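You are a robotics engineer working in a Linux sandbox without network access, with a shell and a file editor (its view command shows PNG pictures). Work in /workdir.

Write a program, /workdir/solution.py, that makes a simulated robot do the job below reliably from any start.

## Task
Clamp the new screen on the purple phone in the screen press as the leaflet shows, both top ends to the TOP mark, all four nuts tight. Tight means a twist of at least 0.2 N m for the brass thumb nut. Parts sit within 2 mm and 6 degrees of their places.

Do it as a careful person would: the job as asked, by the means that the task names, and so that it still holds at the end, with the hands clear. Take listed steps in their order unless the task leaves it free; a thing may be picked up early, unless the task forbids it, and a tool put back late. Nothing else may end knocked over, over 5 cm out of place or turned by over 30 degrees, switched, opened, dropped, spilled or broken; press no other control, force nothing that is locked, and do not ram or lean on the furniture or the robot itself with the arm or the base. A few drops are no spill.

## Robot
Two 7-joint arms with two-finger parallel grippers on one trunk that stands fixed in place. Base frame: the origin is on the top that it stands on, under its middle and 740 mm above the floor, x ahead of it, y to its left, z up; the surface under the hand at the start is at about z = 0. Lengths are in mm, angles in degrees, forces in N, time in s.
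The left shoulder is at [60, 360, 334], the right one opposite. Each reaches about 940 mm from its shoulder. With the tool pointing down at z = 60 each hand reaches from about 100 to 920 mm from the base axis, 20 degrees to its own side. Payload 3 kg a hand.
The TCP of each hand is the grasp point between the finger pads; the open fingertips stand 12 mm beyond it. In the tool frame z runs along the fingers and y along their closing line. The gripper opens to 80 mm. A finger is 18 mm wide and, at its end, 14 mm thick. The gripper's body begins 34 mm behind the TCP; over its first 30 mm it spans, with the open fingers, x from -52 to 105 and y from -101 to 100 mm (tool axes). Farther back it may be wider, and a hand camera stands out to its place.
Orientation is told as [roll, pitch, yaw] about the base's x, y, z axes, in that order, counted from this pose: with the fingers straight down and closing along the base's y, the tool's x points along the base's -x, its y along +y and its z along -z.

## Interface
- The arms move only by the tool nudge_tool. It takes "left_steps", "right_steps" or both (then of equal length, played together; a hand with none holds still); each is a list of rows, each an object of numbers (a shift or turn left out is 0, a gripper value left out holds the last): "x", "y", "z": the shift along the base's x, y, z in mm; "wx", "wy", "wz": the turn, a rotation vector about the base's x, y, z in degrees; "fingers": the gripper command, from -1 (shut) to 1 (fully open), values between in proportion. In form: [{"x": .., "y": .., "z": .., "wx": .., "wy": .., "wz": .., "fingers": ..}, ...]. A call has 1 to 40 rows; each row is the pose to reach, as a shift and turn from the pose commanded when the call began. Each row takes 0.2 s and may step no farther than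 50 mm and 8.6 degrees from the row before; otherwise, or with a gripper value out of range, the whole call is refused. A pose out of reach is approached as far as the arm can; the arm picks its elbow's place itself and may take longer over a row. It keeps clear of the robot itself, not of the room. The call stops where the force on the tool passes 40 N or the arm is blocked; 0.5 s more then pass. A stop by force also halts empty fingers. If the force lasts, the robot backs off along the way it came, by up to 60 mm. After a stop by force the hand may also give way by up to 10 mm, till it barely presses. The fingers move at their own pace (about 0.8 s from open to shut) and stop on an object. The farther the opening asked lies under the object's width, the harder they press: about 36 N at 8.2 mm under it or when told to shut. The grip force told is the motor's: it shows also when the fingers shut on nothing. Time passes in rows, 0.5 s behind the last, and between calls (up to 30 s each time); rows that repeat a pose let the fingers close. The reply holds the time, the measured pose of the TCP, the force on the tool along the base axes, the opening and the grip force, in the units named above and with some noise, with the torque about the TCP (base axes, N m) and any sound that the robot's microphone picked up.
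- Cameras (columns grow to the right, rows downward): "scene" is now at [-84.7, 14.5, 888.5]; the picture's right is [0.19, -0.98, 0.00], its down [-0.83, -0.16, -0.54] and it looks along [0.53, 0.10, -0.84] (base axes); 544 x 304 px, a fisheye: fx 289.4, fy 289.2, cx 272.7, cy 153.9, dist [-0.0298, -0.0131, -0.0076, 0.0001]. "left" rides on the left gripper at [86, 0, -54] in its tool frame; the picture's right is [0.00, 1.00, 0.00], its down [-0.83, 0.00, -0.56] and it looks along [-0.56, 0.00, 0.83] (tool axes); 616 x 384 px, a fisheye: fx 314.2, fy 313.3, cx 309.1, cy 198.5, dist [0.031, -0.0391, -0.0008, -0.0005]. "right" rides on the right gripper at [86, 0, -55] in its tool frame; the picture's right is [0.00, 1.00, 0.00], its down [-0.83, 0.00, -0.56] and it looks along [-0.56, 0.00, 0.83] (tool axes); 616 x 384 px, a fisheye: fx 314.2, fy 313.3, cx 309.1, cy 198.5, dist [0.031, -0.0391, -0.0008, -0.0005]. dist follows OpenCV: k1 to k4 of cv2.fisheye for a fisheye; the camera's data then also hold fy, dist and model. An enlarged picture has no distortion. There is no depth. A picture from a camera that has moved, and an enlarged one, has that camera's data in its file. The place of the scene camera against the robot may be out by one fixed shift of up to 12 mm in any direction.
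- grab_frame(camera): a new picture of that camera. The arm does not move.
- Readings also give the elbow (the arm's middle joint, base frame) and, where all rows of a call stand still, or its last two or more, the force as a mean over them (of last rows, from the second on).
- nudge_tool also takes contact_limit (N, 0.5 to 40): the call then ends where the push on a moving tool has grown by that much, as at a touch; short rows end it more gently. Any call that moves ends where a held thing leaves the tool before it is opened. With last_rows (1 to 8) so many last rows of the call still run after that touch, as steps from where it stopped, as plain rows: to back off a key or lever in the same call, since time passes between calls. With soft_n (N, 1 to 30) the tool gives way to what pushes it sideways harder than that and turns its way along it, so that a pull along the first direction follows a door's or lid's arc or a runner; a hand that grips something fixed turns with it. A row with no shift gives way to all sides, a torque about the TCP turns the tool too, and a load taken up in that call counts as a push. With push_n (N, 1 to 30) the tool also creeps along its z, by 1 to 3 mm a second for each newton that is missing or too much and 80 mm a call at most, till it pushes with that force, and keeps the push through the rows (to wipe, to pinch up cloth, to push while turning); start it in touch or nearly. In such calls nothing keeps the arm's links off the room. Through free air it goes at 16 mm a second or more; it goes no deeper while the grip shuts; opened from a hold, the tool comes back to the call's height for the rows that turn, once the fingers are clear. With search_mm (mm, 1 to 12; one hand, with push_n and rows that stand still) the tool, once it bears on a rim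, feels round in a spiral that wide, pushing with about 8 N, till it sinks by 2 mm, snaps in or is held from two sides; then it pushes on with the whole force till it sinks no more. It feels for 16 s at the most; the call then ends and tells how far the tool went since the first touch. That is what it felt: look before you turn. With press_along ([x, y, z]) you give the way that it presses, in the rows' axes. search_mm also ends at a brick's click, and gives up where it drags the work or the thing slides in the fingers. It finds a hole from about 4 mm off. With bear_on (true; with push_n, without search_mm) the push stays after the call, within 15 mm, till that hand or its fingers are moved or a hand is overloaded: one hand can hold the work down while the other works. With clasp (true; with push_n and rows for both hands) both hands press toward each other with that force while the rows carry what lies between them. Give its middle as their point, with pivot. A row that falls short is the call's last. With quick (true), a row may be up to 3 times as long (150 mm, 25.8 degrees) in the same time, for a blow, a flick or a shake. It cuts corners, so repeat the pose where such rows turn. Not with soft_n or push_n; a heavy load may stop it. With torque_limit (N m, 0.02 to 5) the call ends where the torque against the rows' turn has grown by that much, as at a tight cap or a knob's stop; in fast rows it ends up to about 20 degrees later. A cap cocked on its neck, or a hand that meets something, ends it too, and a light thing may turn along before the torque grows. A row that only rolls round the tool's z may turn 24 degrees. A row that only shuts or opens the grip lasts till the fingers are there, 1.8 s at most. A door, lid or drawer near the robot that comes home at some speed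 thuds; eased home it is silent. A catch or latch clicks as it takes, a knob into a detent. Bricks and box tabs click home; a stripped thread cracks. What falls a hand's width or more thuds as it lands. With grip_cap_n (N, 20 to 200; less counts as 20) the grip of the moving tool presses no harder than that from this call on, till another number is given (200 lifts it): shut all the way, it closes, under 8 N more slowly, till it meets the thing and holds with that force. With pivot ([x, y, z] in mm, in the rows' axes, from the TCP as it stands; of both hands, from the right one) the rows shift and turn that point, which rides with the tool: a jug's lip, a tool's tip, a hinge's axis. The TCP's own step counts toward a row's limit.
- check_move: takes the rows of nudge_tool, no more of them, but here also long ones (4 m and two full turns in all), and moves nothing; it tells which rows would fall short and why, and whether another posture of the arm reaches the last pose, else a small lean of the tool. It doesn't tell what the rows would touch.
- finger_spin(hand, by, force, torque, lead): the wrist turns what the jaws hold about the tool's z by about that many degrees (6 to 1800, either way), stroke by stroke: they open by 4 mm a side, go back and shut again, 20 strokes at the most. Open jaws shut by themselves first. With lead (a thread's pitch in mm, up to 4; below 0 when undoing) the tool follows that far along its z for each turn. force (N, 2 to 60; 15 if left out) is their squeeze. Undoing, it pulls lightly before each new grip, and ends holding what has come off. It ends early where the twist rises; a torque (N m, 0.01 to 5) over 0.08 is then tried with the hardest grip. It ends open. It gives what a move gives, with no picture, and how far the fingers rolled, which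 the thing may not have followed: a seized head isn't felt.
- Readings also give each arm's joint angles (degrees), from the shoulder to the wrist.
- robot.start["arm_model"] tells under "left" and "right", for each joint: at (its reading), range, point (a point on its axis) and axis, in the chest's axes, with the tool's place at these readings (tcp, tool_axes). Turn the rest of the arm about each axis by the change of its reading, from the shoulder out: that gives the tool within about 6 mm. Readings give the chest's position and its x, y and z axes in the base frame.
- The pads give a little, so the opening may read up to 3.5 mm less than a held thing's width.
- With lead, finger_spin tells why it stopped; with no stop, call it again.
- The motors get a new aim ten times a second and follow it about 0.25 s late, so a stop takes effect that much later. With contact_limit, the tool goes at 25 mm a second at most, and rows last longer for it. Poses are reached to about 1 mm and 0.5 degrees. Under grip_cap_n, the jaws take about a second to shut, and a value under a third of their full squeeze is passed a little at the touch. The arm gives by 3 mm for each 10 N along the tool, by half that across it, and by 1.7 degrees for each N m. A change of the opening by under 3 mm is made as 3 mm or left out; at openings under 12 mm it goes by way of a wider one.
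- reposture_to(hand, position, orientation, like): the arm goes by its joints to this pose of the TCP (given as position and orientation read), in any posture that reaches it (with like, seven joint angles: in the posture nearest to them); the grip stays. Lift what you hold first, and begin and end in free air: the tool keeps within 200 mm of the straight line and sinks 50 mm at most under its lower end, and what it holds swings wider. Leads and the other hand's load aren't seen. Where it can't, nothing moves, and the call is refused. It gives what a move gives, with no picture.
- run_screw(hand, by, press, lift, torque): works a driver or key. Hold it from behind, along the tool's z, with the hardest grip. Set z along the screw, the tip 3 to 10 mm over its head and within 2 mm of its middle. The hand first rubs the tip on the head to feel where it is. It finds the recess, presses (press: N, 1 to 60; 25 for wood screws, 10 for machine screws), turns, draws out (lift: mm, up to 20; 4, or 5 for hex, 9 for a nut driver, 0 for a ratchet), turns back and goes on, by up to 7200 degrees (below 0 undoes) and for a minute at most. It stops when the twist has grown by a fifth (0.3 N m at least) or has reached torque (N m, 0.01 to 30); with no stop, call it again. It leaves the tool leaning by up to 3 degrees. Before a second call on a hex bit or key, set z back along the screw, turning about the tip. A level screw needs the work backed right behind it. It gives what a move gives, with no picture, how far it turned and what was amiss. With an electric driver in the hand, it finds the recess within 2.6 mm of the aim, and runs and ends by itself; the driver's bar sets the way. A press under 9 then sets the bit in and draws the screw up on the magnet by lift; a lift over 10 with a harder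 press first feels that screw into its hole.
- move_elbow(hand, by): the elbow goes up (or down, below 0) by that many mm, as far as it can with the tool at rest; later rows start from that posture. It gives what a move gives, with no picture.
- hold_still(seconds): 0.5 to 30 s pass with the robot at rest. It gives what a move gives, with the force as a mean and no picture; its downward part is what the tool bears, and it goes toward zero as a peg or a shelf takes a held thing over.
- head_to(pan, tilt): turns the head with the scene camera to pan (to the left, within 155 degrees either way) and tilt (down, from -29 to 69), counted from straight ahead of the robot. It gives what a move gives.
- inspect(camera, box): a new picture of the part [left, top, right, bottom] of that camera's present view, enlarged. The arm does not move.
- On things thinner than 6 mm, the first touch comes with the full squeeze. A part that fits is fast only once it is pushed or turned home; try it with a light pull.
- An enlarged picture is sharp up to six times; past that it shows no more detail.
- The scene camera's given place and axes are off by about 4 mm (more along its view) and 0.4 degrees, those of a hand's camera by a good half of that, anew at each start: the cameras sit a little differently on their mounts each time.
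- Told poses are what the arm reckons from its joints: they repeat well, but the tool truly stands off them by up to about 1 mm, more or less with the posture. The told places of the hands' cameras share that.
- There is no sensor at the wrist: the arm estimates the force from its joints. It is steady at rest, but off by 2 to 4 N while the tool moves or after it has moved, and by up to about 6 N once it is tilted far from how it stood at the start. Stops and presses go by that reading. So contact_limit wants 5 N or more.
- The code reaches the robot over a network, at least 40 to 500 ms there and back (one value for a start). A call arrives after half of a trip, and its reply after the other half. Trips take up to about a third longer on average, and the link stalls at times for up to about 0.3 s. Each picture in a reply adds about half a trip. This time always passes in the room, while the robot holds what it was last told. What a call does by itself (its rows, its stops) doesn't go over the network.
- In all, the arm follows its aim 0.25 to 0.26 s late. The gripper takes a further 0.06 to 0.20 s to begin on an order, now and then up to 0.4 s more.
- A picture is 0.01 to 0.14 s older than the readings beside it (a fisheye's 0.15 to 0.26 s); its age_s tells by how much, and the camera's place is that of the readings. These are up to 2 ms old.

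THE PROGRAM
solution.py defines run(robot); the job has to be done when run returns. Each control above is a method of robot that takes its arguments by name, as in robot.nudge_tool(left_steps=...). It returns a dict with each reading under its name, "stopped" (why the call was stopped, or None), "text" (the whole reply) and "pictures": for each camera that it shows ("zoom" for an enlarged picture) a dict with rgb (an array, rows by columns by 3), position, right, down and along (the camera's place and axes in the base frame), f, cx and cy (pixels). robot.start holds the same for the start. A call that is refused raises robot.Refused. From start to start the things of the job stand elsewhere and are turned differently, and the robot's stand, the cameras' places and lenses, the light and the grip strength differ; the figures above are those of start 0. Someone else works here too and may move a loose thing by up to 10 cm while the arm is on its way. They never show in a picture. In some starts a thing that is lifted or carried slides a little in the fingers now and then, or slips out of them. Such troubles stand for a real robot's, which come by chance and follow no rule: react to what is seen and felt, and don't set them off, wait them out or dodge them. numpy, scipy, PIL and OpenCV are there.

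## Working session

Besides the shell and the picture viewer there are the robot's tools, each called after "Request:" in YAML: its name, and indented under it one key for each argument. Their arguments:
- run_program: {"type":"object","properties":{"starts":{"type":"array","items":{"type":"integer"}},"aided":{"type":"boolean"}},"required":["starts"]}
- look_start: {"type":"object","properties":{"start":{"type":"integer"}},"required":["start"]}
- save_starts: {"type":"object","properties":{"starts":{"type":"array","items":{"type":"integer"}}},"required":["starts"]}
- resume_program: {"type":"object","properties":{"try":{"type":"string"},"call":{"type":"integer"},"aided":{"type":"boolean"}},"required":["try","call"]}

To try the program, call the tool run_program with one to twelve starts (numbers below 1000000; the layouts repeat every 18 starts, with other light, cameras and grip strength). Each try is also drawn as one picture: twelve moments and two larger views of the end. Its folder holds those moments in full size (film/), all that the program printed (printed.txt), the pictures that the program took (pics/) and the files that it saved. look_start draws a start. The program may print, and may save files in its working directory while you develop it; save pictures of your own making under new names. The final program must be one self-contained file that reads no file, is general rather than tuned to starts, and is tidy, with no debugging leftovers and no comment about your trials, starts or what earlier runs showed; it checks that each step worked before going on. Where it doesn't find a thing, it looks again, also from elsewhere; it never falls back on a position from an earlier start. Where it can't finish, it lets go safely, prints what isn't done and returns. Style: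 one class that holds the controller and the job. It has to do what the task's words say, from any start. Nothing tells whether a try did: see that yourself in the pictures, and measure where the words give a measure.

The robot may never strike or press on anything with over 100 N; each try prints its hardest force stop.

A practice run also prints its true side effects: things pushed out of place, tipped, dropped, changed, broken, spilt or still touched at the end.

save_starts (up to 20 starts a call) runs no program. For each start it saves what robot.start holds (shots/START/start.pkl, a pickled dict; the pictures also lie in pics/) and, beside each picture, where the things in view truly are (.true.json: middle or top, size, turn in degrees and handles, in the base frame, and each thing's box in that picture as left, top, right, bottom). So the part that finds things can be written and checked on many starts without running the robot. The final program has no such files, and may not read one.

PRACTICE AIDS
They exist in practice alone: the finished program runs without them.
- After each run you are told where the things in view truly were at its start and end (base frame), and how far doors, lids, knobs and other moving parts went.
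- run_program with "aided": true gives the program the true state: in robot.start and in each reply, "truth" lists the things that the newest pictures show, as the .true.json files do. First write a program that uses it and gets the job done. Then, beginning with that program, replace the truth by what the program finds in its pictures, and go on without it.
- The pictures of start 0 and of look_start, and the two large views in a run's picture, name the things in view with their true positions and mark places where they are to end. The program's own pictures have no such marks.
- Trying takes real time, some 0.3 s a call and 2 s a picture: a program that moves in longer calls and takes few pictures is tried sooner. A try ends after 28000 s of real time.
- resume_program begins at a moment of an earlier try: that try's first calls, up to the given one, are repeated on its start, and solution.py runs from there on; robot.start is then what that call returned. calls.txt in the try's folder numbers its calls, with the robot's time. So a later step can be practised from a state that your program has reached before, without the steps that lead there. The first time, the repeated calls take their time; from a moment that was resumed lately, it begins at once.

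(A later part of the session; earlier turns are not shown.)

```bash
cd /workdir && sed -n 721,1060p job.py
```

```text
        kind, solids, body = part.kind, self.obstacles(part), part_balls(part.kind, raised(part.pose, 1.5))
        flat = moved(levelled(part.pose), UP * (self.underside(part) + SIZE[kind][2] / 2 + 3 - part.pose[2, 3]))
        grasps = [grasp for cost, grasp in self.grasps(kind, (0,), (0,)) if cost == 0][:12:2]

        def merit(way):
            room = max(self.room_for(kind, grasp, moved(flat, way), solids) for grasp in grasps)
            jam = min(clearance([shift(*way * share) for share in np.linspace(0.1, 1, 10)], body, solids), 0)
            return min(room, 2.5) + 2 * jam - np.linalg.norm(way) / 30 - 6 * sum(angle(way, old) < 40 for old in self.dragged)

        ways = [turn(z=direction)[:3, 0] * length for direction in range(0, 360, 15) for length in (14, 28, 50)]
        for way, along in itertools.product(sorted(ways, key=merit, reverse=True), (0,) if kind in ROUND else (0, 40, -40)):
            spot = apply(part.pose, (along, 0, 0)) + 5 * unit(way)
            spot[2] = (body[:, 2] + body[:, 3])[np.linalg.norm((body[:, :3] - spot)[:, :2], axis=1) < 14].max() - 1.5 + TIP
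            steps = [shift(*way * share) for share in np.linspace(0, 1, int(np.linalg.norm(way) / 2))]
            for pose in sorted((tool_pose(spot, yaw) for yaw in range(0, 360, 15)), key=lambda pose: self.strain(self.hand, pose))[:18]:
                path = [raised(pose, 20)] + [step @ pose for step in steps[::3]]
                if clearance(path, hand_balls(0), solids) > 1 and self.try_travel(raised(pose, 55), 0, [raised(pose, 22)]):
                    self.dragged.append(way)
                    self.feel_down(raised(pose, -8), 1.5, 6)
                    self.follow([step @ self.aim[self.hand] for step in steps], push_n=7, press_along=[0, 0, -1])
                    self.aim[self.hand], part.pose = self.tool(), moved(part.pose, way / 2)
                    return self.back_out()
        raise RuntimeError('there is no way to take the ' + kind)

    def grips(self):
        return -5 < self.opening() - grip_width(self.held.kind, self.grasp) < 2

    def check_grip(self):
        if not self.grips():
            raise RuntimeError('the %s is not in the fingers' % self.held.kind)

    def sight_in_hand(self, camera):
        """Measures how the held part sits in the fingers."""
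        kind, frame = {'pad': 'squeezed pad'}.get(self.held.kind, self.held.kind), self.tool() @ DOWN
        camera, fingers = posed(camera, inverse(frame) @ camera.pose), finger_solids(DOWN, self.opening())
        expected, rolls = DOWN @ inverse(self.grasp), (0, -8, 8) if kind == 'washer' else (0,)  # only a washer may sit askew
        poses = [moved(expected, UP * z, (roll, pitch, 0)) for z in (0, -3, 3) for pitch in (0, -4, 4, -9, 9, -16, 16) for roll in rolls]
        pose, score = fit([camera], kind, expected, 2, (4, 2, 3, .2, .4 if kind in ROUND else 3, 1), fingers)
        slid, better = locate(camera, kind, poses, 12, (4, 2, 3, max(1, *rolls), 6, 1), fingers)
        if max(score, better) < SEEN:
            raise RuntimeError('the %s is not to be seen in the fingers' % kind)
        if better > score + 0.08:
            pose = moved(slid, rotation=-rotation_between(expected, slid) * (1, 0, 0))
        if kind in ROUND:  # its distance is the least sure: within that doubt it is taken not to have slid sideways
            sight = unit(place_of(pose) - place_of(camera.pose))
            pose = moved(pose, sight * np.clip((expected[0, 3] - pose[0, 3]) / sight[0], -2.5, 2.5))
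        self.grasp = inverse(pose) @ DOWN

    def look_ahead(self):
        """A picture of what lies at the fingers and before them."""
        return self.zoom(self.hand, apply(self.tool(), (0, 0, 25)), 110)

    def sight_press(self, camera, reach=30):
        """The press, as this picture shows it; where it has moved, the records follow."""
        known, hiding = self.press_seen_by[self.hand], finger_solids(self.tool(), self.opening())
        hiding += [part_solid(part.kind, self.tool() @ inverse(self.grasp) if part is self.held else part.pose)
                   for part in self.parts if not part.seated]
        for model in ['press'] + ['loaded press'] * (not self.wanted('bar')):
            press, score = fit([camera], model, known, 2.5, (1.5, 1.5, 1, .2, .2, .4), hiding + self.seated_solids())
            if score > 0.6:
                break
        else:
            poses = [moved(known, rotation=UP * yaw) for yaw in np.arange(-10, 11) * reach / 30]
            found, _ = locate(camera, model, poses, reach, (5, 5, 1, .2, .2, 2), hiding)
            loads = [(found @ inverse(known) @ pose, *shape) for pose, *shape in self.seated_solids()]
            press, score = max((press, score), fit([camera], model, found, 2, (2, 2, 1, .2, .2, 1), hiding + loads),
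                               key=lambda result: result[1])
        if score < 0.4:
            self.press_lost = True
            raise RuntimeError('the press is not where it was')
        self.press_lost = False
        change = moved(levelled(press), UP * (known - press)[2, 3]) @ inverse(known)
        if np.abs(change @ known @ shift(52, 38) - known @ shift(52, 38))[:2, 3].max() > 1.5 or np.abs(press - known)[:2, 3].max() > 1.5:
            self.press = change @ self.press
            self.press_seen_by = {hand: change @ pose for hand, pose in self.press_seen_by.items()}
            for part in self.parts:
                part.pose = change @ part.pose if part.seated else part.pose
        return press

    def seat_part(self, seat):
        """Lowers the held part to its seat."""
        kind = self.held.kind
        underside = seat[2, 3] - SIZE[kind][2] / 2
        entry = max((STUD_TOP if kind in BORE else GUIDE_TOP) - underside, 0)
        goal = self.press_seen_by[self.hand] @ seat @ self.grasp
        above = raised(goal, STUD_TOP + 12 - underside)
        self.travel(above, then=self.between(above, raised(goal, entry + 12), 10))
        for _ in range(4):
            self.check_grip()
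            camera = self.look_ahead()
            self.sight_in_hand(camera if kind not in ROUND else self.zoom(self.hand, apply(self.tool(), (0, 0, 10)), 30))
            target = self.sight_press(camera) @ seat
            self.unsure = True
            self.glide(raised(target @ self.grasp, entry + 12))
            if self.lower(target):
                return
            self.glide(raised(self.aim[self.hand], (target @ self.grasp - self.tool())[2, 3] + entry + 12), 10)
        raise RuntimeError('the %s does not go down to its seat' % kind)

    def lower(self, target):
        """Feels the held part down to its seat; returns whether it is home."""
        kind, goal = self.held.kind, target @ self.grasp
        home = goal[2, 3] + max(overhang(kind, self.grasp, target), 0)  # the fingertips may land first
        for attempt in range(4):
            self.feel_down(moved(goal, UP * (home - goal[2, 3] - 1.5)), 1.5, 12 if attempt else 8)
            self.check_grip()
            gap = self.tool()[2, 3] - home
            rise = self.rise_of_top_end() if kind in MARKINGS else 0
            if abs(rise) > 2:  # that end is caught on the guides
                goal = moved(goal, -np.sign(rise) * 1.1 * target[:3, 0] * (attempt % 2 == 0))
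                self.play([moved(goal, UP * (self.tool()[2, 3] - goal[2, 3] + 2))])
                continue
            if gap < (1.6 if kind in BORE else 2.5):
                return True
            self.follow([self.aim[self.hand]], push_n=8, search_mm=3 if kind in BORE else 2, press_along=[0, 0, -1])
            self.aim[self.hand] = self.tool()
            goal = moved(goal, (*(self.tool() - goal)[:2, 3], 0))
            if kind in BORE and self.tool()[2, 3] < home + 2.3:
                return True
            if self.tool()[2, 3] > home + gap - 1.5:
                break
        return False

    def rise_of_top_end(self):
        """How much higher the held part's top end is than its other end."""
        self.sight_in_hand(self.zoom(self.hand, apply(self.tool(), (0, 0, 12)), 110))
        return (self.tool() @ inverse(self.grasp))[2, 0] * SIZE[self.held.kind][0]

    def set_down(self, target):
        goal = target @ self.grasp
        top = TRAVEL_FLOOR + 10
        self.travel(raised(goal, top), then=self.between(raised(goal, top), raised(goal, 14), 10))
        self.feel_down(raised(goal, -1), 1.5, 6)
        self.let_go()

    def let_go(self):
        self.set_fingers(grip_width(self.held.kind, self.grasp) + 2 * JAW_GAP)
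        self.held.pose, self.held = self.tool() @ inverse(self.grasp), None
        self.back_out()

    def back_out(self):
        clear = backed(self.aim[self.hand], 25)
        self.play(self.between(self.aim[self.hand], clear, 7) + self.between(clear, raised(clear, max(95 - clear[2, 3], 1)), 15))

    def unwind(self):
        """Rolls the open hand back from near the end of the wrist's range."""
        excess = HANDS[self.hand] * (self.reading[self.hand + '_joint angles'][6] + 45)
        if abs(excess) > 90:
            self.play([self.aim[self.hand] @ turn(z=roll) for roll in np.linspace(0, 0.6 * excess, 14)[1:]])

    def spin(self, seat, height):
        """Turns the nut between the fingers, which stands that high over its seat; returns whether it has become tight."""
        for _ in range(6):
            if not self.held:
                place = apply(self.sight_press(self.look_ahead()) @ seat, (0, 0, height + NUT_GRIP))
                self.feel_down(tool_pose(place, yaw_and_lean(self.tool())[0]), 2)
            self.held = None
            reply = self.call('finger_spin', hand=self.hand, by=720, force=15, torque=TORQUE, lead=PITCH)
            self.aim[self.hand] = self.tool()
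            if self.opening() < SIZE['nut'][0] + 2 * JAW_GAP:
                self.set_fingers(SIZE['nut'][0] + 3 * JAW_GAP)
            self.unwind()
            height = max(height - reply.get('fingers rolled', 0) / 360 * PITCH, 0)
            if reply['stopped']:
                break
        self.back_out()
        return 'torque asked' in (reply['stopped'] or '')

    def sight_seat(self, kind, seat, others, aside=0):
        """How a part lies against its seat (None where there is none), past the other seated parts."""
        like = moved(self.tool(), rotation=UP * aside)
        camera = self.look_at(place_of(self.press @ seat), 85 if kind in ROUND else 115, 110, like)
        target = self.sight_press(camera) @ seat
        if kind in ROUND:
            camera = self.zoom(self.hand, place_of(target), 50)
        hiding = press_solids(self.press)[1:] + [part_solid(part.kind, part.pose) for part in others]
        pose, score = max((fit([camera], kind, raised(target, z), 2.5, (2, 2, 2, 3, 3, 3), hiding)
                           for z in ((0, 3, 6) if kind == 'nut' else (0,))), key=lambda result: result[1])
        if score * min(1, 0.3 + colour_share(camera, kind, pose, hiding)) > SURE:
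            return inverse(target) @ top_end_first(camera, kind, pose)

    def confirm(self, kind, seat, aside=0):
        """Looks whether a part sits in a seat, and enters it in the list if so."""
        error = self.sight_seat(kind, seat, [part for part in self.parts if part.seated], aside)
        if error is None or angle(error[:3, 2], UP) > 5 or abs(heading(error[:3, 0])) > 3.5:
            return False
        if np.linalg.norm(error[:2, 3]) > (1.4 if kind == 'pad' else 2.5) or not -2.5 < error[2, 3] < 3 + THREAD_RUN * (kind == 'nut'):
            return False
        pose = self.press @ seat
        self.parts = [part for part in self.parts if part.kind != kind or np.linalg.norm((part.pose - pose)[:2, 3]) > 13]
        self.parts.append(SimpleNamespace(kind=kind, pose=pose, score=1, seated=True, camera=None))
        self.unsure = False
        return True

    def fetch(self, kind, seat):
        """Picks up a part of a kind and returns the plan for it, or draws one into the open."""
        if not self.loose(kind):
            self.search(kind)
        parts = [part for part in self.loose(kind) if self.at_press(part, 15)] or self.loose(kind)
        plans = [plan for part in parts for plan in itertools.islice(self.direct_plans(part, seat), 1)]
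        plans = plans or [plan for part in parts for plan in itertools.islice(self.staging_plans(part), 1)]
        plan = min(plans, key=lambda plan: plan.cost - 3 * plan.part.score, default=None)
        part = plan.part if plan else max(parts, key=lambda part: part.score)
        hand = plan.hand if plan else self.easier_hand(place_of(part.pose) + 100 * UP)
        for _ in range(3):
            self.use_calibrated(hand)
            part = self.examine(part, plan.part.pose @ plan.grasp if plan else self.tool())
            plan = next((plan for plan in itertools.islice(self.plans_for(part, seat), 30)
                         if plan.hand != hand or self.feasible(plan)), None)
            if not plan:
                break
            if plan.hand == hand:
                self.pick(plan)
                return plan
            hand = plan.hand
        self.snags = []
        self.drag_out(part)

    def install(self, kind, seat):
        """Takes a part one stage on; returns whether it is in its seat now."""
        if self.unsure and self.hand and self.confirm(kind, seat, 90):
            return True
        self.unsure = False
        plan = self.fetch(kind, seat)
        if not plan:
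            return False
        if not plan.direct:
            self.set_down(plan.target)
            return False
        seat = inverse(self.press) @ plan.target
        self.seat_part(raised(seat, THREAD_RUN * (kind == 'nut')))
        if kind == 'nut' and plan.grasp[2, 2] < -0.98:
            plan.part.pose = plan.target
            self.spin(seat, THREAD_RUN)
        else:
            self.let_go()
        if not self.confirm(kind, seat):
            raise RuntimeError('the %s is not seen to sit in its place' % kind)
        return True

    def tighten(self, seat):
        """Tries a nut once more; returns whether it is down and tight."""
        place = place_of(self.press @ seat)
        others = [part for part in self.parts if part.seated and np.linalg.norm(place_of(part.pose) - place) > 1]
        self.use_calibrated(self.easier_hand(place + NUT_GRIP * UP, True))
        before = self.sight_seat('nut', seat, others)
        if before is None:
            raise RuntimeError('a nut is not to be seen on its stud')
        height = before[2, 3] * (before[2, 3] > 1.5)
        over = tool_pose(apply(self.press_seen_by[self.hand] @ seat, (0, 0, 30 + NUT_GRIP)))
        over = moved(over, rotation=UP * self.arm_bearing(self.hand, over)[1])
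        self.travel(over, 40, [raised(over, -10)])
        return self.spin(seat, height) and height == 0

    def comb(self, camera, kind, centre, yaws):
        """Tries a kind of part at every spot round a place, where its colour may not tell it from what it lies on."""
        step, occluders = 28 if kind in ROUND else 50, self.occluders(True)
        for offset in sorted(itertools.product(range(-4, 5), range(-4, 5), [0]), key=np.linalg.norm):
            place = centre + step * np.array(offset)
            if len(self.loose(kind)) < self.wanted(kind) and distance(press_solids(self.press)[0], place * (1, 1, 0)) < 20:
                pose, score = find_part(camera, kind, place, step / 2 + 2, yaws, self.floors(kind, True, place), occluders)
                if score > 0.75:
                    self.note(kind, pose, score, camera)

    def look_for(self, kind, place, yaws):
        """Looks from up to three sides for a part that is missing from the list."""
        place = np.r_[place[:2], self.floors(kind, True, place)[-1] + 5]
        for aside in (0, 120, 120):
            camera = self.look_at(place, 150, 150, moved(self.tool(), rotation=UP * aside))
            self.take_stock(camera, place, 190)
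            self.comb(camera, kind, place, yaws)
            if len(self.loose(kind)) == self.wanted(kind):
                break

    def recover(self):
        """Empties the hand after a mishap and brings it up."""
        if self.hand is None:
            return
        self.aim[self.hand], dropped = self.tool(), None
        if self.held and not self.grips():
            dropped, self.held = self.held, None
            dropped.pose = self.tool() @ inverse(self.grasp)
            self.set_fingers(self.opening() + 2 * JAW_GAP)
        start = self.tool()
        for clear in (raised(start, max(125 - start[2, 3], 5)), backed(start, 50), moved(start, (30, 0, 50))):
            if self.in_reach(self.between(start, clear, 8)):
                self.glide(clear, 8)
                break
        if dropped:
            self.unsure |= self.at_press(dropped, 20)
            self.forget(dropped)
            self.look_for(dropped.kind, place_of(dropped.pose), heading(dropped.pose[:3, 0]) + np.arange(-30, 31, 5))
        elif self.held:
            plans = self.plans(self.held, [(0, self.grasp, self.resting_places(self.held))], hands=[self.hand])
            plan = next(filter(self.feasible, itertools.islice(plans, 10)), None)
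            self.set_down(plan.target if plan else self.held.pose)
        if self.press_lost:
            self.sight_press(self.look_at(place_of(self.press), 200, 200), 110)

    def persist(self, action, *arguments):
        """Repeats an action till it reports success; returns whether it did."""
        troubled = False
        for _ in range(TRIES):
            try:
                if troubled:
                    self.recover()
                troubled = False
                if action(*arguments):
                    return True
            except (RuntimeError, self.robot.Refused) as trouble:
                print(trouble)
                troubled = True
        return False

    def agenda(self):
        return ([('find the press and the parts', self.get_bearings)]
                + [('fit the ' + kind, self.install, kind, seat) for kind, seat in STEPS]
                + [('tighten the nut', self.tighten, seat) for kind, seat in STEPS if kind == 'nut'])

    def run(self):
        agenda = self.agenda()
        while agenda and self.persist(*agenda[0][1:]):
            agenda.pop(0)
        for action in [self.recover] * bool(agenda) + [self.park]:
            self.persist(lambda: action() or True)
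        undone = ['%s (%d)' % (task, len(list(items))) for task, items in itertools.groupby(item[0] for item in agenda)]
        print('Not done: ' + ', '.join(undone) if undone else 'The screen is clamped and all four nuts are tight.')


def run(robot):
    ScreenClamping(robot).run()
```

```bash
cd /workdir && cat t42.py; echo ------; cat t43.py; echo -----; cat devtail.py; echo -----; cat stress.py; echo ----; cat rep.py; echo ----
```

```text
from st import *
import glob,re,sys
S=pickle.load(open(glob.glob('shots/*/start.pkl')[0],'rb'))
CH=np.array([0,0,334.])
def fk(h,q):
    m=S['arm_model'][h]; T=np.eye(4); P=[];A=[]
    for p,a,q0,qq in zip(m['point'],m['axis'],m['at'],q):
        p=np.array(p)+CH; a=unit(a); P.append(apply(T,p)); A.append(T[:3,:3]@a)
        T=T@shift(*p)@turn(*a*(qq-q0))@shift(*-p)
    E=shift(*(np.array(m['tcp'])+CH)); E[:3,:3]=Rotation.from_matrix(np.array(m['tool_axes']).T).as_matrix()
    return T@E,np.array(P),np.array(A)
def jac(T,P,A,w): return np.vstack([np.cross(A,place_of(T)-P).T/1000,A.T*w])
def errv(T,G,w): return np.r_[(place_of(G)-place_of(T))/1000,np.radians(rotation_between(T,G))*w]
def ik3(h,G,q3,q4,q7,el):
    best=None
    side=HANDS[h]
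    for q1 in (-side*heading(el-np.array([60,360*side,0]))-q3*0, -side*heading(place_of(G)-np.array([60,360*side,0]))):
      for q5 in (0,60,-60):
        def f(x):
            T,P,A=fk(h,np.r_[x[:2],q3,x[2:]]); return np.r_[errv(T,G,.3)*1000,(P[3]-el)*.3,(x[2]-q4)*.3,(x[5]-q7)*.3]
        r=least_squares(f,[q1,15,q4,q5,40,q7],max_nfev=25)
        if best is None or r.cost<best.cost: best=r
        if best.cost<8: return np.r_[best.x[:2],q3,best.x[2:]]
if __name__=='__main__':
    from multiprocessing import Pool
    rows=[]
    for f in sorted(glob.glob('runs/025_start*/log.txt')):
        prev=None
        for l in open(f):
            m=re.match(r"   #(\d+) t\d+ (\w+) (\w) (.*?) ?p(\[.*?\]) o(\[.*?\]) .* el(\[.*?\]) q7=(\S+) q4=(\S+) q3=(\S+)",l)
            if not m: continue
            n,ctl,h,opt,p,o,el,q7,q4,q3=m.groups(); h={'l':'left','r':'right'}[h]; p,o,el=map(eval,(p,o,el))
            cur=(h,tool_pose(p,o[2],o[1],o[0]),float(q3),float(q4),float(q7),np.array(el,float))
            if prev and prev[0]==h and ctl=='nudge_tool' and 'STOP' not in l and abs(cur[2]-prev[2])>3 and (min(-cur[1][2,2],-prev[1][2,2])<.93 or len(rows)%3==0 or np.random.rand()<.1): rows.append((f[5:16],int(n),prev,cur))
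            prev=cur
    print(len(rows))
    def one(r): return r[0],r[1],r[2][0],ik3(*r[2]),r[2][1],ik3(*r[3]),r[3][1]
    globals()['one']=one
    with Pool(2) as p: D=[d for d in p.map(one,rows[:900]) if d[3] is not None and d[5] is not None]
    print(len(D)); pickle.dump(D,open('t42.pkl','wb'))
------
from t42 import *
D=pickle.load(open('t42.pkl','rb'))
j=state(glob.glob('runs/025_start6/state_37*.pkl')[0])
def sim(h,q,poses,W=np.ones(7),k=0,rest=None):
    q=q.copy()
    for G in poses:
        for it in range(2):
            T,P,A=fk(h,q); J=jac(T,P,A,.3); Wi=np.diag(1/W)
            Jp=Wi@J.T@np.linalg.inv(J@Wi@J.T+1e-5*np.eye(6))
            dq=np.degrees(Jp@errv(T,G,.3))
            if k and it==0: dq+=(np.eye(7)-Jp@J)@(k*(rest-q))
            q+=dq
    return q
def test(show=False,**kw):
    E=[]
    for run,n,h,q0,G0,q1,G1 in D:
        j.hand=h; poses=j.between(G0,G1,20,4)
        q=sim(h,q0,poses,**kw); e=fk(h,q)[1][3]; t=fk(h,q1)[1][3]
        E.append(np.linalg.norm(e-t))
        if show and (abs(q1[2]-q0[2])>20): print(run,n,h[0],'q3 %.0f->%.0f pred %.0f'%(q0[2],q1[2],q[2]),t.round(),e.round(),len(poses))
    return np.percentile(E,(25,50,75,90,97)).round()
if __name__=='__main__':
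    print(test(True))
-----
import sys, time as _t, pickle as _pk, traceback as _tb
np.set_printoptions(suppress=True,precision=2,linewidth=200)
_print=print
def print(*a,**k):
    if 'file' not in k:
        _print('PRINT',*a,file=_LOG,flush=True)
        if not str(a[0]).startswith(('Not','The','calls')): return
    _print(*[str(x)[:70] for x in a] if 'file' not in k else a,**k)
_LOG=open('log.txt','w')
def log(*a): print(*a,file=_LOG,flush=True)
def desc(p): return '%s yaw %.1f tilt %.1f'%(place_of(p),heading(p[:3,0]),angle(p[:3,2],UP))
def tdesc(p): y,l=yaw_and_lean(p); return '%s yaw %.1f lean %s'%(place_of(p),y,l[:2])
def err(a,b): return 'd%s r%s'%(place_of(a)-place_of(b),rotation_between(b,a))
_N={'calls':0,'pics':0}
C=ScreenClamping
def wrapm(name,before=None,after=None):
    f=getattr(C,name)
    def g(self,*a,**k):
        if before: before(self,*a,**k)
        t=_t.process_time()
        r=f(self,*a,**k)
        if after: after(self,r,_t.process_time()-t,*a,**k)
        return r
    setattr(C,name,g)
_P={}
def _watch(s):
    for t in s.reading.get('truth',[]):
        if 'press base' in t['name'] or 'phone body' in t['name'] and t['centre'][2]==21:
            c=np.array(t['centre'][:2])
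            if np.abs(c-_P.setdefault('c',c)).max()>1.5: log('PRINT-ish PRESS MOVED',_P['c'],c); _P['c']=c
def _call(self,r,dt,control,**k):
    _N['calls']+=1; h=self.hand
    if control in('inspect','grab_frame'):
        _N['pics']+=1; _watch(self); log('   #%d %s %s'%(_N['calls'],control,k)); return
    if h and h+'_position' in r:
        o={a:b for a,b in k.items() if 'steps' not in a and control in('nudge_tool',)}
        log('   #%d t%.0f %s %s %s p%s o%s F%s w%.1f g%.0f el%s q7=%.0f q4=%.0f q3=%.0f%s'%(_N['calls'],r['time'],control,h[0],o or '',r[h+'_position'],r[h+'_orientation'],r[h+'_ft_force'],r[h+'_grip_width'],r[h+'_grasp_force'],[round(v) for v in r[h+'_elbow']],r[h+'_joint angles'][6],r[h+'_joint angles'][3],r[h+'_joint angles'][2],' STOP '+r['stopped'].replace('the force on the tool','F')[:90] if r['stopped'] else ''))
        extra=[l for l in r['text'].split('\n') if not l.startswith(('time','left_','right_','chest','head pan'))]
        extra=[l for l in extra if "joints allow" not in l and not l.startswith(('stops so far','stopped in row'))]
        if extra: log('      TEXT',extra)
wrapm('call',after=_call)
def _reach(self,r,dt,poses):
    _N['calls']+=1
    if not r: log('   #%d out of reach'%_N['calls'],tdesc(poses[-1]),self.robot_text)
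_cm=None
def _truth(self,kind,place):
    T=[t for t in self.reading.get('truth',[]) if {'phone':'body'}.get(kind,kind) in t['name'].split()[-1]]
    if not T: return ''
    t=min(T,key=lambda t:np.linalg.norm(np.array(t['centre'])-place)); return ' TRUE %s yaw %s tilt %s'%(t['centre'],t['yaw'],t['tilt'])
wrapm('in_reach',after=_reach)
wrapm('calibrate',after=lambda s,r,dt,h:log('CAL',h,err(s.mount_error[h],np.eye(4)),desc(s.press_seen_by[h]),'%.1fs'%dt))
wrapm('take_stock',after=lambda s,r,dt,*a:log('STOCK %.1fs'%dt,*['\n     %s %s %.2f'%(p.kind,desc(p.pose),p.score)+_truth(s,p.kind,place_of(p.pose)) for p in r]))
wrapm('feasible',after=lambda s,ok,dt,r:log('PLAN',ok,r.part.kind,'direct' if r.direct else 'staging',r.hand,'cost %.2f pick %s put %s'%(r.cost,tdesc(r.part.pose@r.grasp),tdesc(r.target@r.grasp))))
_G={}
wrapm('sight_in_hand',before=lambda s,c:_G.update(g=s.grasp),after=lambda s,r,dt,c:log('INHAND',s.held.kind,err(DOWN@inverse(s.grasp),DOWN@inverse(_G['g'])),'now',desc(DOWN@inverse(s.grasp))))
wrapm('sight_press',after=lambda s,r,dt,c,*a:log('PRESS',err(r,s.press_seen_by[s.hand])))
wrapm('feel_down',after=lambda s,r,dt,g,*a,**k:log('FELT',err(s.tool(),g)))
_fit=fit
def fit(cams,kind,pose,reach,spread,occ=()):
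    r=_fit(cams,kind,pose,reach,spread,occ)
    import sys
    who=sys._getframe(1).f_code.co_name
    if who not in('locate','sight_seat','<genexpr>'): log('  fit',who,kind,'%.2f'%r[1],err(r[0],pose))
    return r
def _save(self,tag):
    st={k:v for k,v in vars(self).items() if k not in('robot','reading')}
    st['lens']={n:SimpleNamespace(**{**vars(c),'image':np.zeros(c.image.shape[:2]+(0,))}) for n,c in self.lens.items()}
    for p in st['parts']: p.camera=None
    _pk.dump(st,open('state_%d.pkl'%_N['calls'],'wb')); log('=====',tag,'call',_N['calls'])
wrapm('persist',before=lambda s,a,*r:_save(s,'%s %s'%(a.__name__,[x if isinstance(x,str) else x[:2,3] for x in r])))
wrapm('recover',before=lambda s:_save(s,'recover'))
wrapm('sight_seat',after=lambda s,r,dt,k,*a:log('SEAT',k,None if r is None else err(r,np.eye(4))))
wrapm('note',after=lambda s,r,dt,k,p,sc,c:sys._getframe(2).f_code.co_name=='comb' and log('DROPPED',k,desc(p),sc,_truth(s,k,place_of(p))))
class _Robot:
    def __init__(s,r): s._r=r; s.start=r.start; s.Refused=r.Refused
    def __getattr__(s,n):
        f=getattr(s._r,n)
        if n!='check_move': return f
        def g(**k):
            r=f(**k); C.robot_text=r['text'][:250]; return r
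        return g
wrapm('drag_out',before=lambda s,p:log('PRINT-ish DRAG',p.kind,desc(p.pose)),after=lambda s,r,dt,p:log('DRAGGED',desc(p.pose),'%.1fs'%dt))
wrapm('comb',after=lambda s,r,dt,*a:log('COMB %.1fs'%dt))
RESUME=None
SKIP=0
_agenda=C.agenda
C.agenda=lambda s:_agenda(s)[SKIP:]
def job(j): j.run()
def run(robot):
    robot=_Robot(robot); t0=_t.time()
    try:
        if RESUME:
            j=C.__new__(C); vars(j).update(_pk.loads(RESUME)); j.robot,j.reading=robot,dict(robot.start)
        else: j=C(robot)
        job(j)
    except Exception:
        log(_tb.format_exc()); _print(_tb.format_exc()[-150:])
    print('calls',_N,'cpu %.0f real %.0f'%(_t.process_time(),_t.time()-t0))
-----
TRIES=30
_seat=C.seat_part
_rng=None
def _drop(s,seat):
    global _rng
    if _rng is None: _rng=np.random.default_rng(SEED+int(abs(s.shoulder['left'][0]*1000+s.press[0,3]*1000)))
    kind=s.held.kind
    if DROPS.get(kind,0)<=0 or _rng.random()>CHANCE.get(kind,1): return _seat(s,seat)
    DROPS[kind]-=1
    goal=s.press_seen_by[s.hand]@seat@s.grasp
    above=raised(goal,STUD_TOP+12-(seat[2,3]-SIZE[kind][2]/2))
    poses=next(s.routes(above))
    left=np.array([np.linalg.norm((p-above)[:2,3]) for p in poses])
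    k=int(np.argmin(np.abs(left-_rng.uniform(10,150))))
    if k>6: s.play(poses[:k-5]); poses=poses[k-5:]; k=5
    poses=poses[:k+3]
    R=s.rows(poses+poses[-1:]*2)
    for r in R[s.hand+'_steps'][k:]: r['fingers']=min((s.opening()+14)/40-1,1.)
    s.call('nudge_tool',**R); s.aim[s.hand]=poses[-1]
    s.call('hold_still',seconds=1.5)
    log('PRINT-ish TESTDROP',kind)
    raise RuntimeError('test drop')
C.seat_part=_drop
_lf=C.look_for
def _look_for(s,kind,place,yaws):
    try: _lf(s,kind,place,yaws)
    finally:
        T=[t for t in s.reading.get('truth',[]) if {'phone':'body'}.get(kind,kind) in t['name'].split()[-1]]
        log('LANDED',kind,len(s.loose(kind)),s.wanted(kind),[(apply(inverse(s.press),t['centre']).round().tolist(),t['tilt']) for t in T],'|',[(apply(inverse(s.press),place_of(p.pose)).round().tolist(),round(angle(p.pose[:3,2],UP)),round(float(p.score),2)) for p in s.loose(kind)])
C.look_for=_look_for
C.agenda=lambda s:_agenda(s)[SKIP:LAST]
CAP=1100
def _cap(s,*a,**k):
    if _N["calls"]>CAP: raise TimeoutError('cap')
wrapm('install',before=_cap)
def _spin(s,seat,height):
    s.held=None
    s.call('finger_spin',hand=s.hand,by=300,force=15,torque=TORQUE,lead=PITCH); s.aim[s.hand]=s.tool()
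    if s.opening()<33: s.set_fingers(36)
    s.unwind(); s.back_out(); return True
C.spin=_spin
----
class F:
    def __init__(s,n): s.n=n; s.s=open(n).read()
    def __call__(s,a,b,n=1):
        assert s.s.count(a)==n,(s.s.count(a),a); s.s=s.s.replace(a,b); s.w()
    def between(s,a,b,new):
        assert s.s.count(a)==1,(s.s.count(a),a)
        i=s.s.index(a); j=s.s.index(b,i+1) if b else len(s.s); s.s=s.s[:i]+new+s.s[j:]; s.w()
    def w(s): open(s.n,'w').write(s.s)
----
```

```bash
cd /workdir && ls; ls tries | tail -30 2>/dev/null; cat summ2.py; cat st.py; cat t35.py; cat t45.py; cat t30.py
```

```text
_res.py
ba.pkl
ba.py
ba2.py
bak
bak2
base.py
build.py
cal.pkl
cases.py
dev.py
devtail.py
dv.py
e1.py
e_a.py
e_b.py
e_c.py
e_d.py
e_e.py
e_f.py
e_g.py
e_h.py
e_i.py
exp.py
geo.py
job.py
main.py
mk.py
montage.py
pics
pv.py
rep.py
runs
shots
solution.py
st.py
start0
stats.py
stress.py
summ.py
summ2.py
t1.py
t10.py
t11.py
t12.pkl
t12.py
t13.py
t14.py
t15.py
t15_0.pkl
t15_1.pkl
t15b.py
t15c.py
t2.py
t20.py
t21.py
t22.py
t23.py
t24.py
t25.py
t26.py
t27.py
t28.py
t29.py
t3.py
t30.py
t31.py
t32.py
t33.py
t34.py
t35.py
t36.py
t37.py
t38.py
t39.py
t4.out
t4.py
t40.py
t41.py
t42.pkl
t42.py
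t43.py
t44.py
t45.py
t5.py
t6.py
t7.py
t8.py
t9.py
tri.py
v
vis.py
import sys,glob,re
for d in sorted(glob.glob('runs/%s_start*'%sys.argv[1]),key=lambda d:int(d.split('start')[1])):
    if len(sys.argv)>2 and d.split('start')[1] not in sys.argv[2:]: continue
    L=open(d+'/log.txt').read().split('\n'); out=[]
    for i,l in enumerate(L):
        if 'test drop' in l or 'TESTDROP' in l or 'is clamped' in l: continue
        if l.startswith('=====') and 'recover' not in l and 'lambda' not in l: step=re.sub(r"array|[\[\]\(\)' ]|install|\.",'',l[7:].split('call')[0]); new=True
        k=None
        if l.startswith('PRINT') and 'calls' not in l or 'Error' in l: k=re.sub(r'was stopped in row \d+ | hand\)|the |-ish|ish ','',l[6:100].replace('; the commanded pose','|').split('|')[0])
        if l.startswith('LANDED'):
            _,kind,n,w,rest=l.split(' ',4); T,F=map(eval,rest.split(' | '))
            T=[t for t in T if not(abs(abs(t[0][0])-38)<2 and abs(abs(t[0][1])-52)<2) and (t[1] or abs(t[0][0])<100 and abs(t[0][1])<72)]
            k='LAND %s/%s %s'%(n,w,' '.join('%s t%d'%(str([int(v) for v in t[0]]).replace(' ',''),t[1]) for t in T))
        if l.startswith('PLAN True') and 'staging' in l: k='stage'+l.split()[4][0]
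        if k:
            out.append(('\n  '+step+': ' if new else '')+'L%d %s'%(i+1,k)); new=False
    print(d.split('/')[1],'; '.join(out))
from job import *
import pickle,time
np.set_printoptions(suppress=True,precision=2,linewidth=170)
def desc(p): return '%s yaw %.1f tilt %.1f'%(place_of(p),heading(p[:3,0]),angle(p[:3,2],UP))
def tdesc(p): y,l=yaw_and_lean(p); return '%s yaw %.1f lean %s'%(place_of(p),y,l[:2])
def state(f):
    j=ScreenClamping.__new__(ScreenClamping); vars(j).update(pickle.load(open(f,'rb')))
    for k,v in dict(mat=j.press,barred={'left':[],'right':[]},press_lost=False).items():
        if not hasattr(j,k): setattr(j,k,v)
    for k,v in dict(laid_out={},dragged=[],misses=0).items():
        if not hasattr(j,k): setattr(j,k,v)
    return j
def show(j,part,seat,n=2):
    t=time.process_time()
    for p in itertools.islice(j.plans_for(part,seat),n):
        print('    ',p.hand,'direct' if p.direct else 'stage','%.2f'%p.cost,'pick',tdesc(part.pose@p.grasp),'put',tdesc(p.target@p.grasp),'' if p.direct else 'tilt %.0f'%angle(p.target[:3,2],UP),'%.1fs'%(time.process_time()-t))
    print('     done %.1fs'%(time.process_time()-t))
_state=state
def state(f):
    j=_state(f)
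    if not hasattr(j,'ribs'):
        j.ribs=[b for s in j.stands for b in ([s] if s[1][0]<20 else [box((a-3.5,a+3.5),(-24,24),(-5,5),0,s[0]) for a in (-39.5,39.5)])]
        j.snags=[]; j.unsure=j.upset
    return j
from t23 import *
import sys
def setup(run,st,call):
    j=state('%s/state_%d.pkl'%(run,st))
    L=open(run+'/log.txt').read().split('\n')
    i=[k for k,l in enumerate(L) if l.startswith('   #%d inspect'%call)][0]
    hand=re.search(r"'camera': '(\w+)'",L[i]).group(1)
    l=[l for l in L[:i] if ' p[' in l][-1]
    p,o=[eval(x) for x in re.search(r'p(\[.*?\]) o(\[.*?\])',l).groups()]
    w=float(re.search(r' w([\d.]+)',l).group(1))
    j.hand=hand; j.reading={hand+'_position':p,hand+'_orientation':o,hand+'_grip_width':w}
    c=cam(pic_of(run,call)); c=posed(c,c.pose@j.mount_error[hand])
    return j,c
if __name__=='__main__':
    run='runs/022_start14'
    ims=[]
    for call in (74,77,91):
        j,c=setup(run,68,call); part=j.held; j.held=None; j.forget(part)
        occ=j.occluders(True)
        place=np.array([265,43,30.])
        for off in ((0,0,0),(0,50,0)):
            fl=j.floors('screen',True,place+off)
            pose,score=find_part(c,'screen',place+off,27,-90+np.arange(-30,31,5),fl,occ)
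            print(call,fl,desc(pose),score)
        pose=shift(270,77,29)@turn(z=-90)@turn(y=3)
        pose,score=fit([c],'screen',pose,3,NEAR,occ); print('   from truth',desc(pose),score,colour_share(c,'screen',pose,occ))
        ims.append(draw(c,[('screen',pose)],occ))
    cv2.imwrite('v/a.png',np.hstack([cv2.resize(i,(600,600)) for i in ims]))
from t35 import *
import re
def at_line(run,line):
    L=open(run+'/log.txt').read().split('\n')
    call=[int(m.group(1)) for l in L[:line] for m in [re.match(r"   #(\d+) inspect",l)] if m][-1]
    st=max(int(f.split('_')[-1][:-4]) for f in glob.glob(run+'/state_*.pkl') if int(f.split('_')[-1][:-4])<=call)
    return (*setup(run,st,call),call)
if __name__=='__main__':
  ims=[]
  for run,line in (('runs/025_start17',790),('runs/025_start7',531),('runs/025_start10',466)):
    j,c,call=at_line(run,line)
    print([place_of(r[0]).round().tolist() for r in j.ribs])
    p=min(j.loose('washer'),key=lambda p:np.linalg.norm(project(c,place_of(p.pose))-np.array(c.image.shape[1::-1])/2)); 
    P=j.take_stock(c,place_of(p.pose),78); print([(p.kind,desc(p.pose),p.score) for p in P])
    q=[p for p in P if p.kind=='washer'][0].pose; fl=moved(levelled(q),UP*(4.5-q[2,3]))
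    r=fit([c],'washer',fl,1.5,(3,3,1,.1,.1,1),j.occluders(True)); print('flat',desc(r[0]),r[1])
    im=draw(c,[('washer',q)],j.occluders(True)); u=project(c,place_of(q)).astype(int); ims.append(cv2.resize(im[max(u[1]-130,0):u[1]+130,max(u[0]-130,0):u[0]+130],(440,440)))
  cv2.imwrite('v/a.png',np.hstack(ims))
from st import *
for f,kind,k in (('020_start5/state_164','sleeve',3),('020_start5/state_271','sleeve',3),('020_start14/state_171','sleeve',3),('020_start14/state_363','sleeve',3),('020_start13/state_167','sleeve',3),('020_start16/state_108','pad',0),('020_start7/state_429','nut',2),('020_start9/state_421','nut',2),('018_start16/state_472','nut',3)):
    j=state('runs/%s.pkl'%f) if '020' in f else None
    if j is None:
        j=_st=__import__('st')._state('runs/%s.pkl'%f); j.ribs=[]; j.snags=[]
    j.held=None
    print(f,j.hand)
    seat=[s for kk,s in STEPS if kk==kind][k]
    for p in j.loose(kind):
        print('  ',p.kind,desc(p.pose),'axis',p.pose[:3,2]); show(j,p,seat)ls: cannot access 'tries': No such file or directory
```

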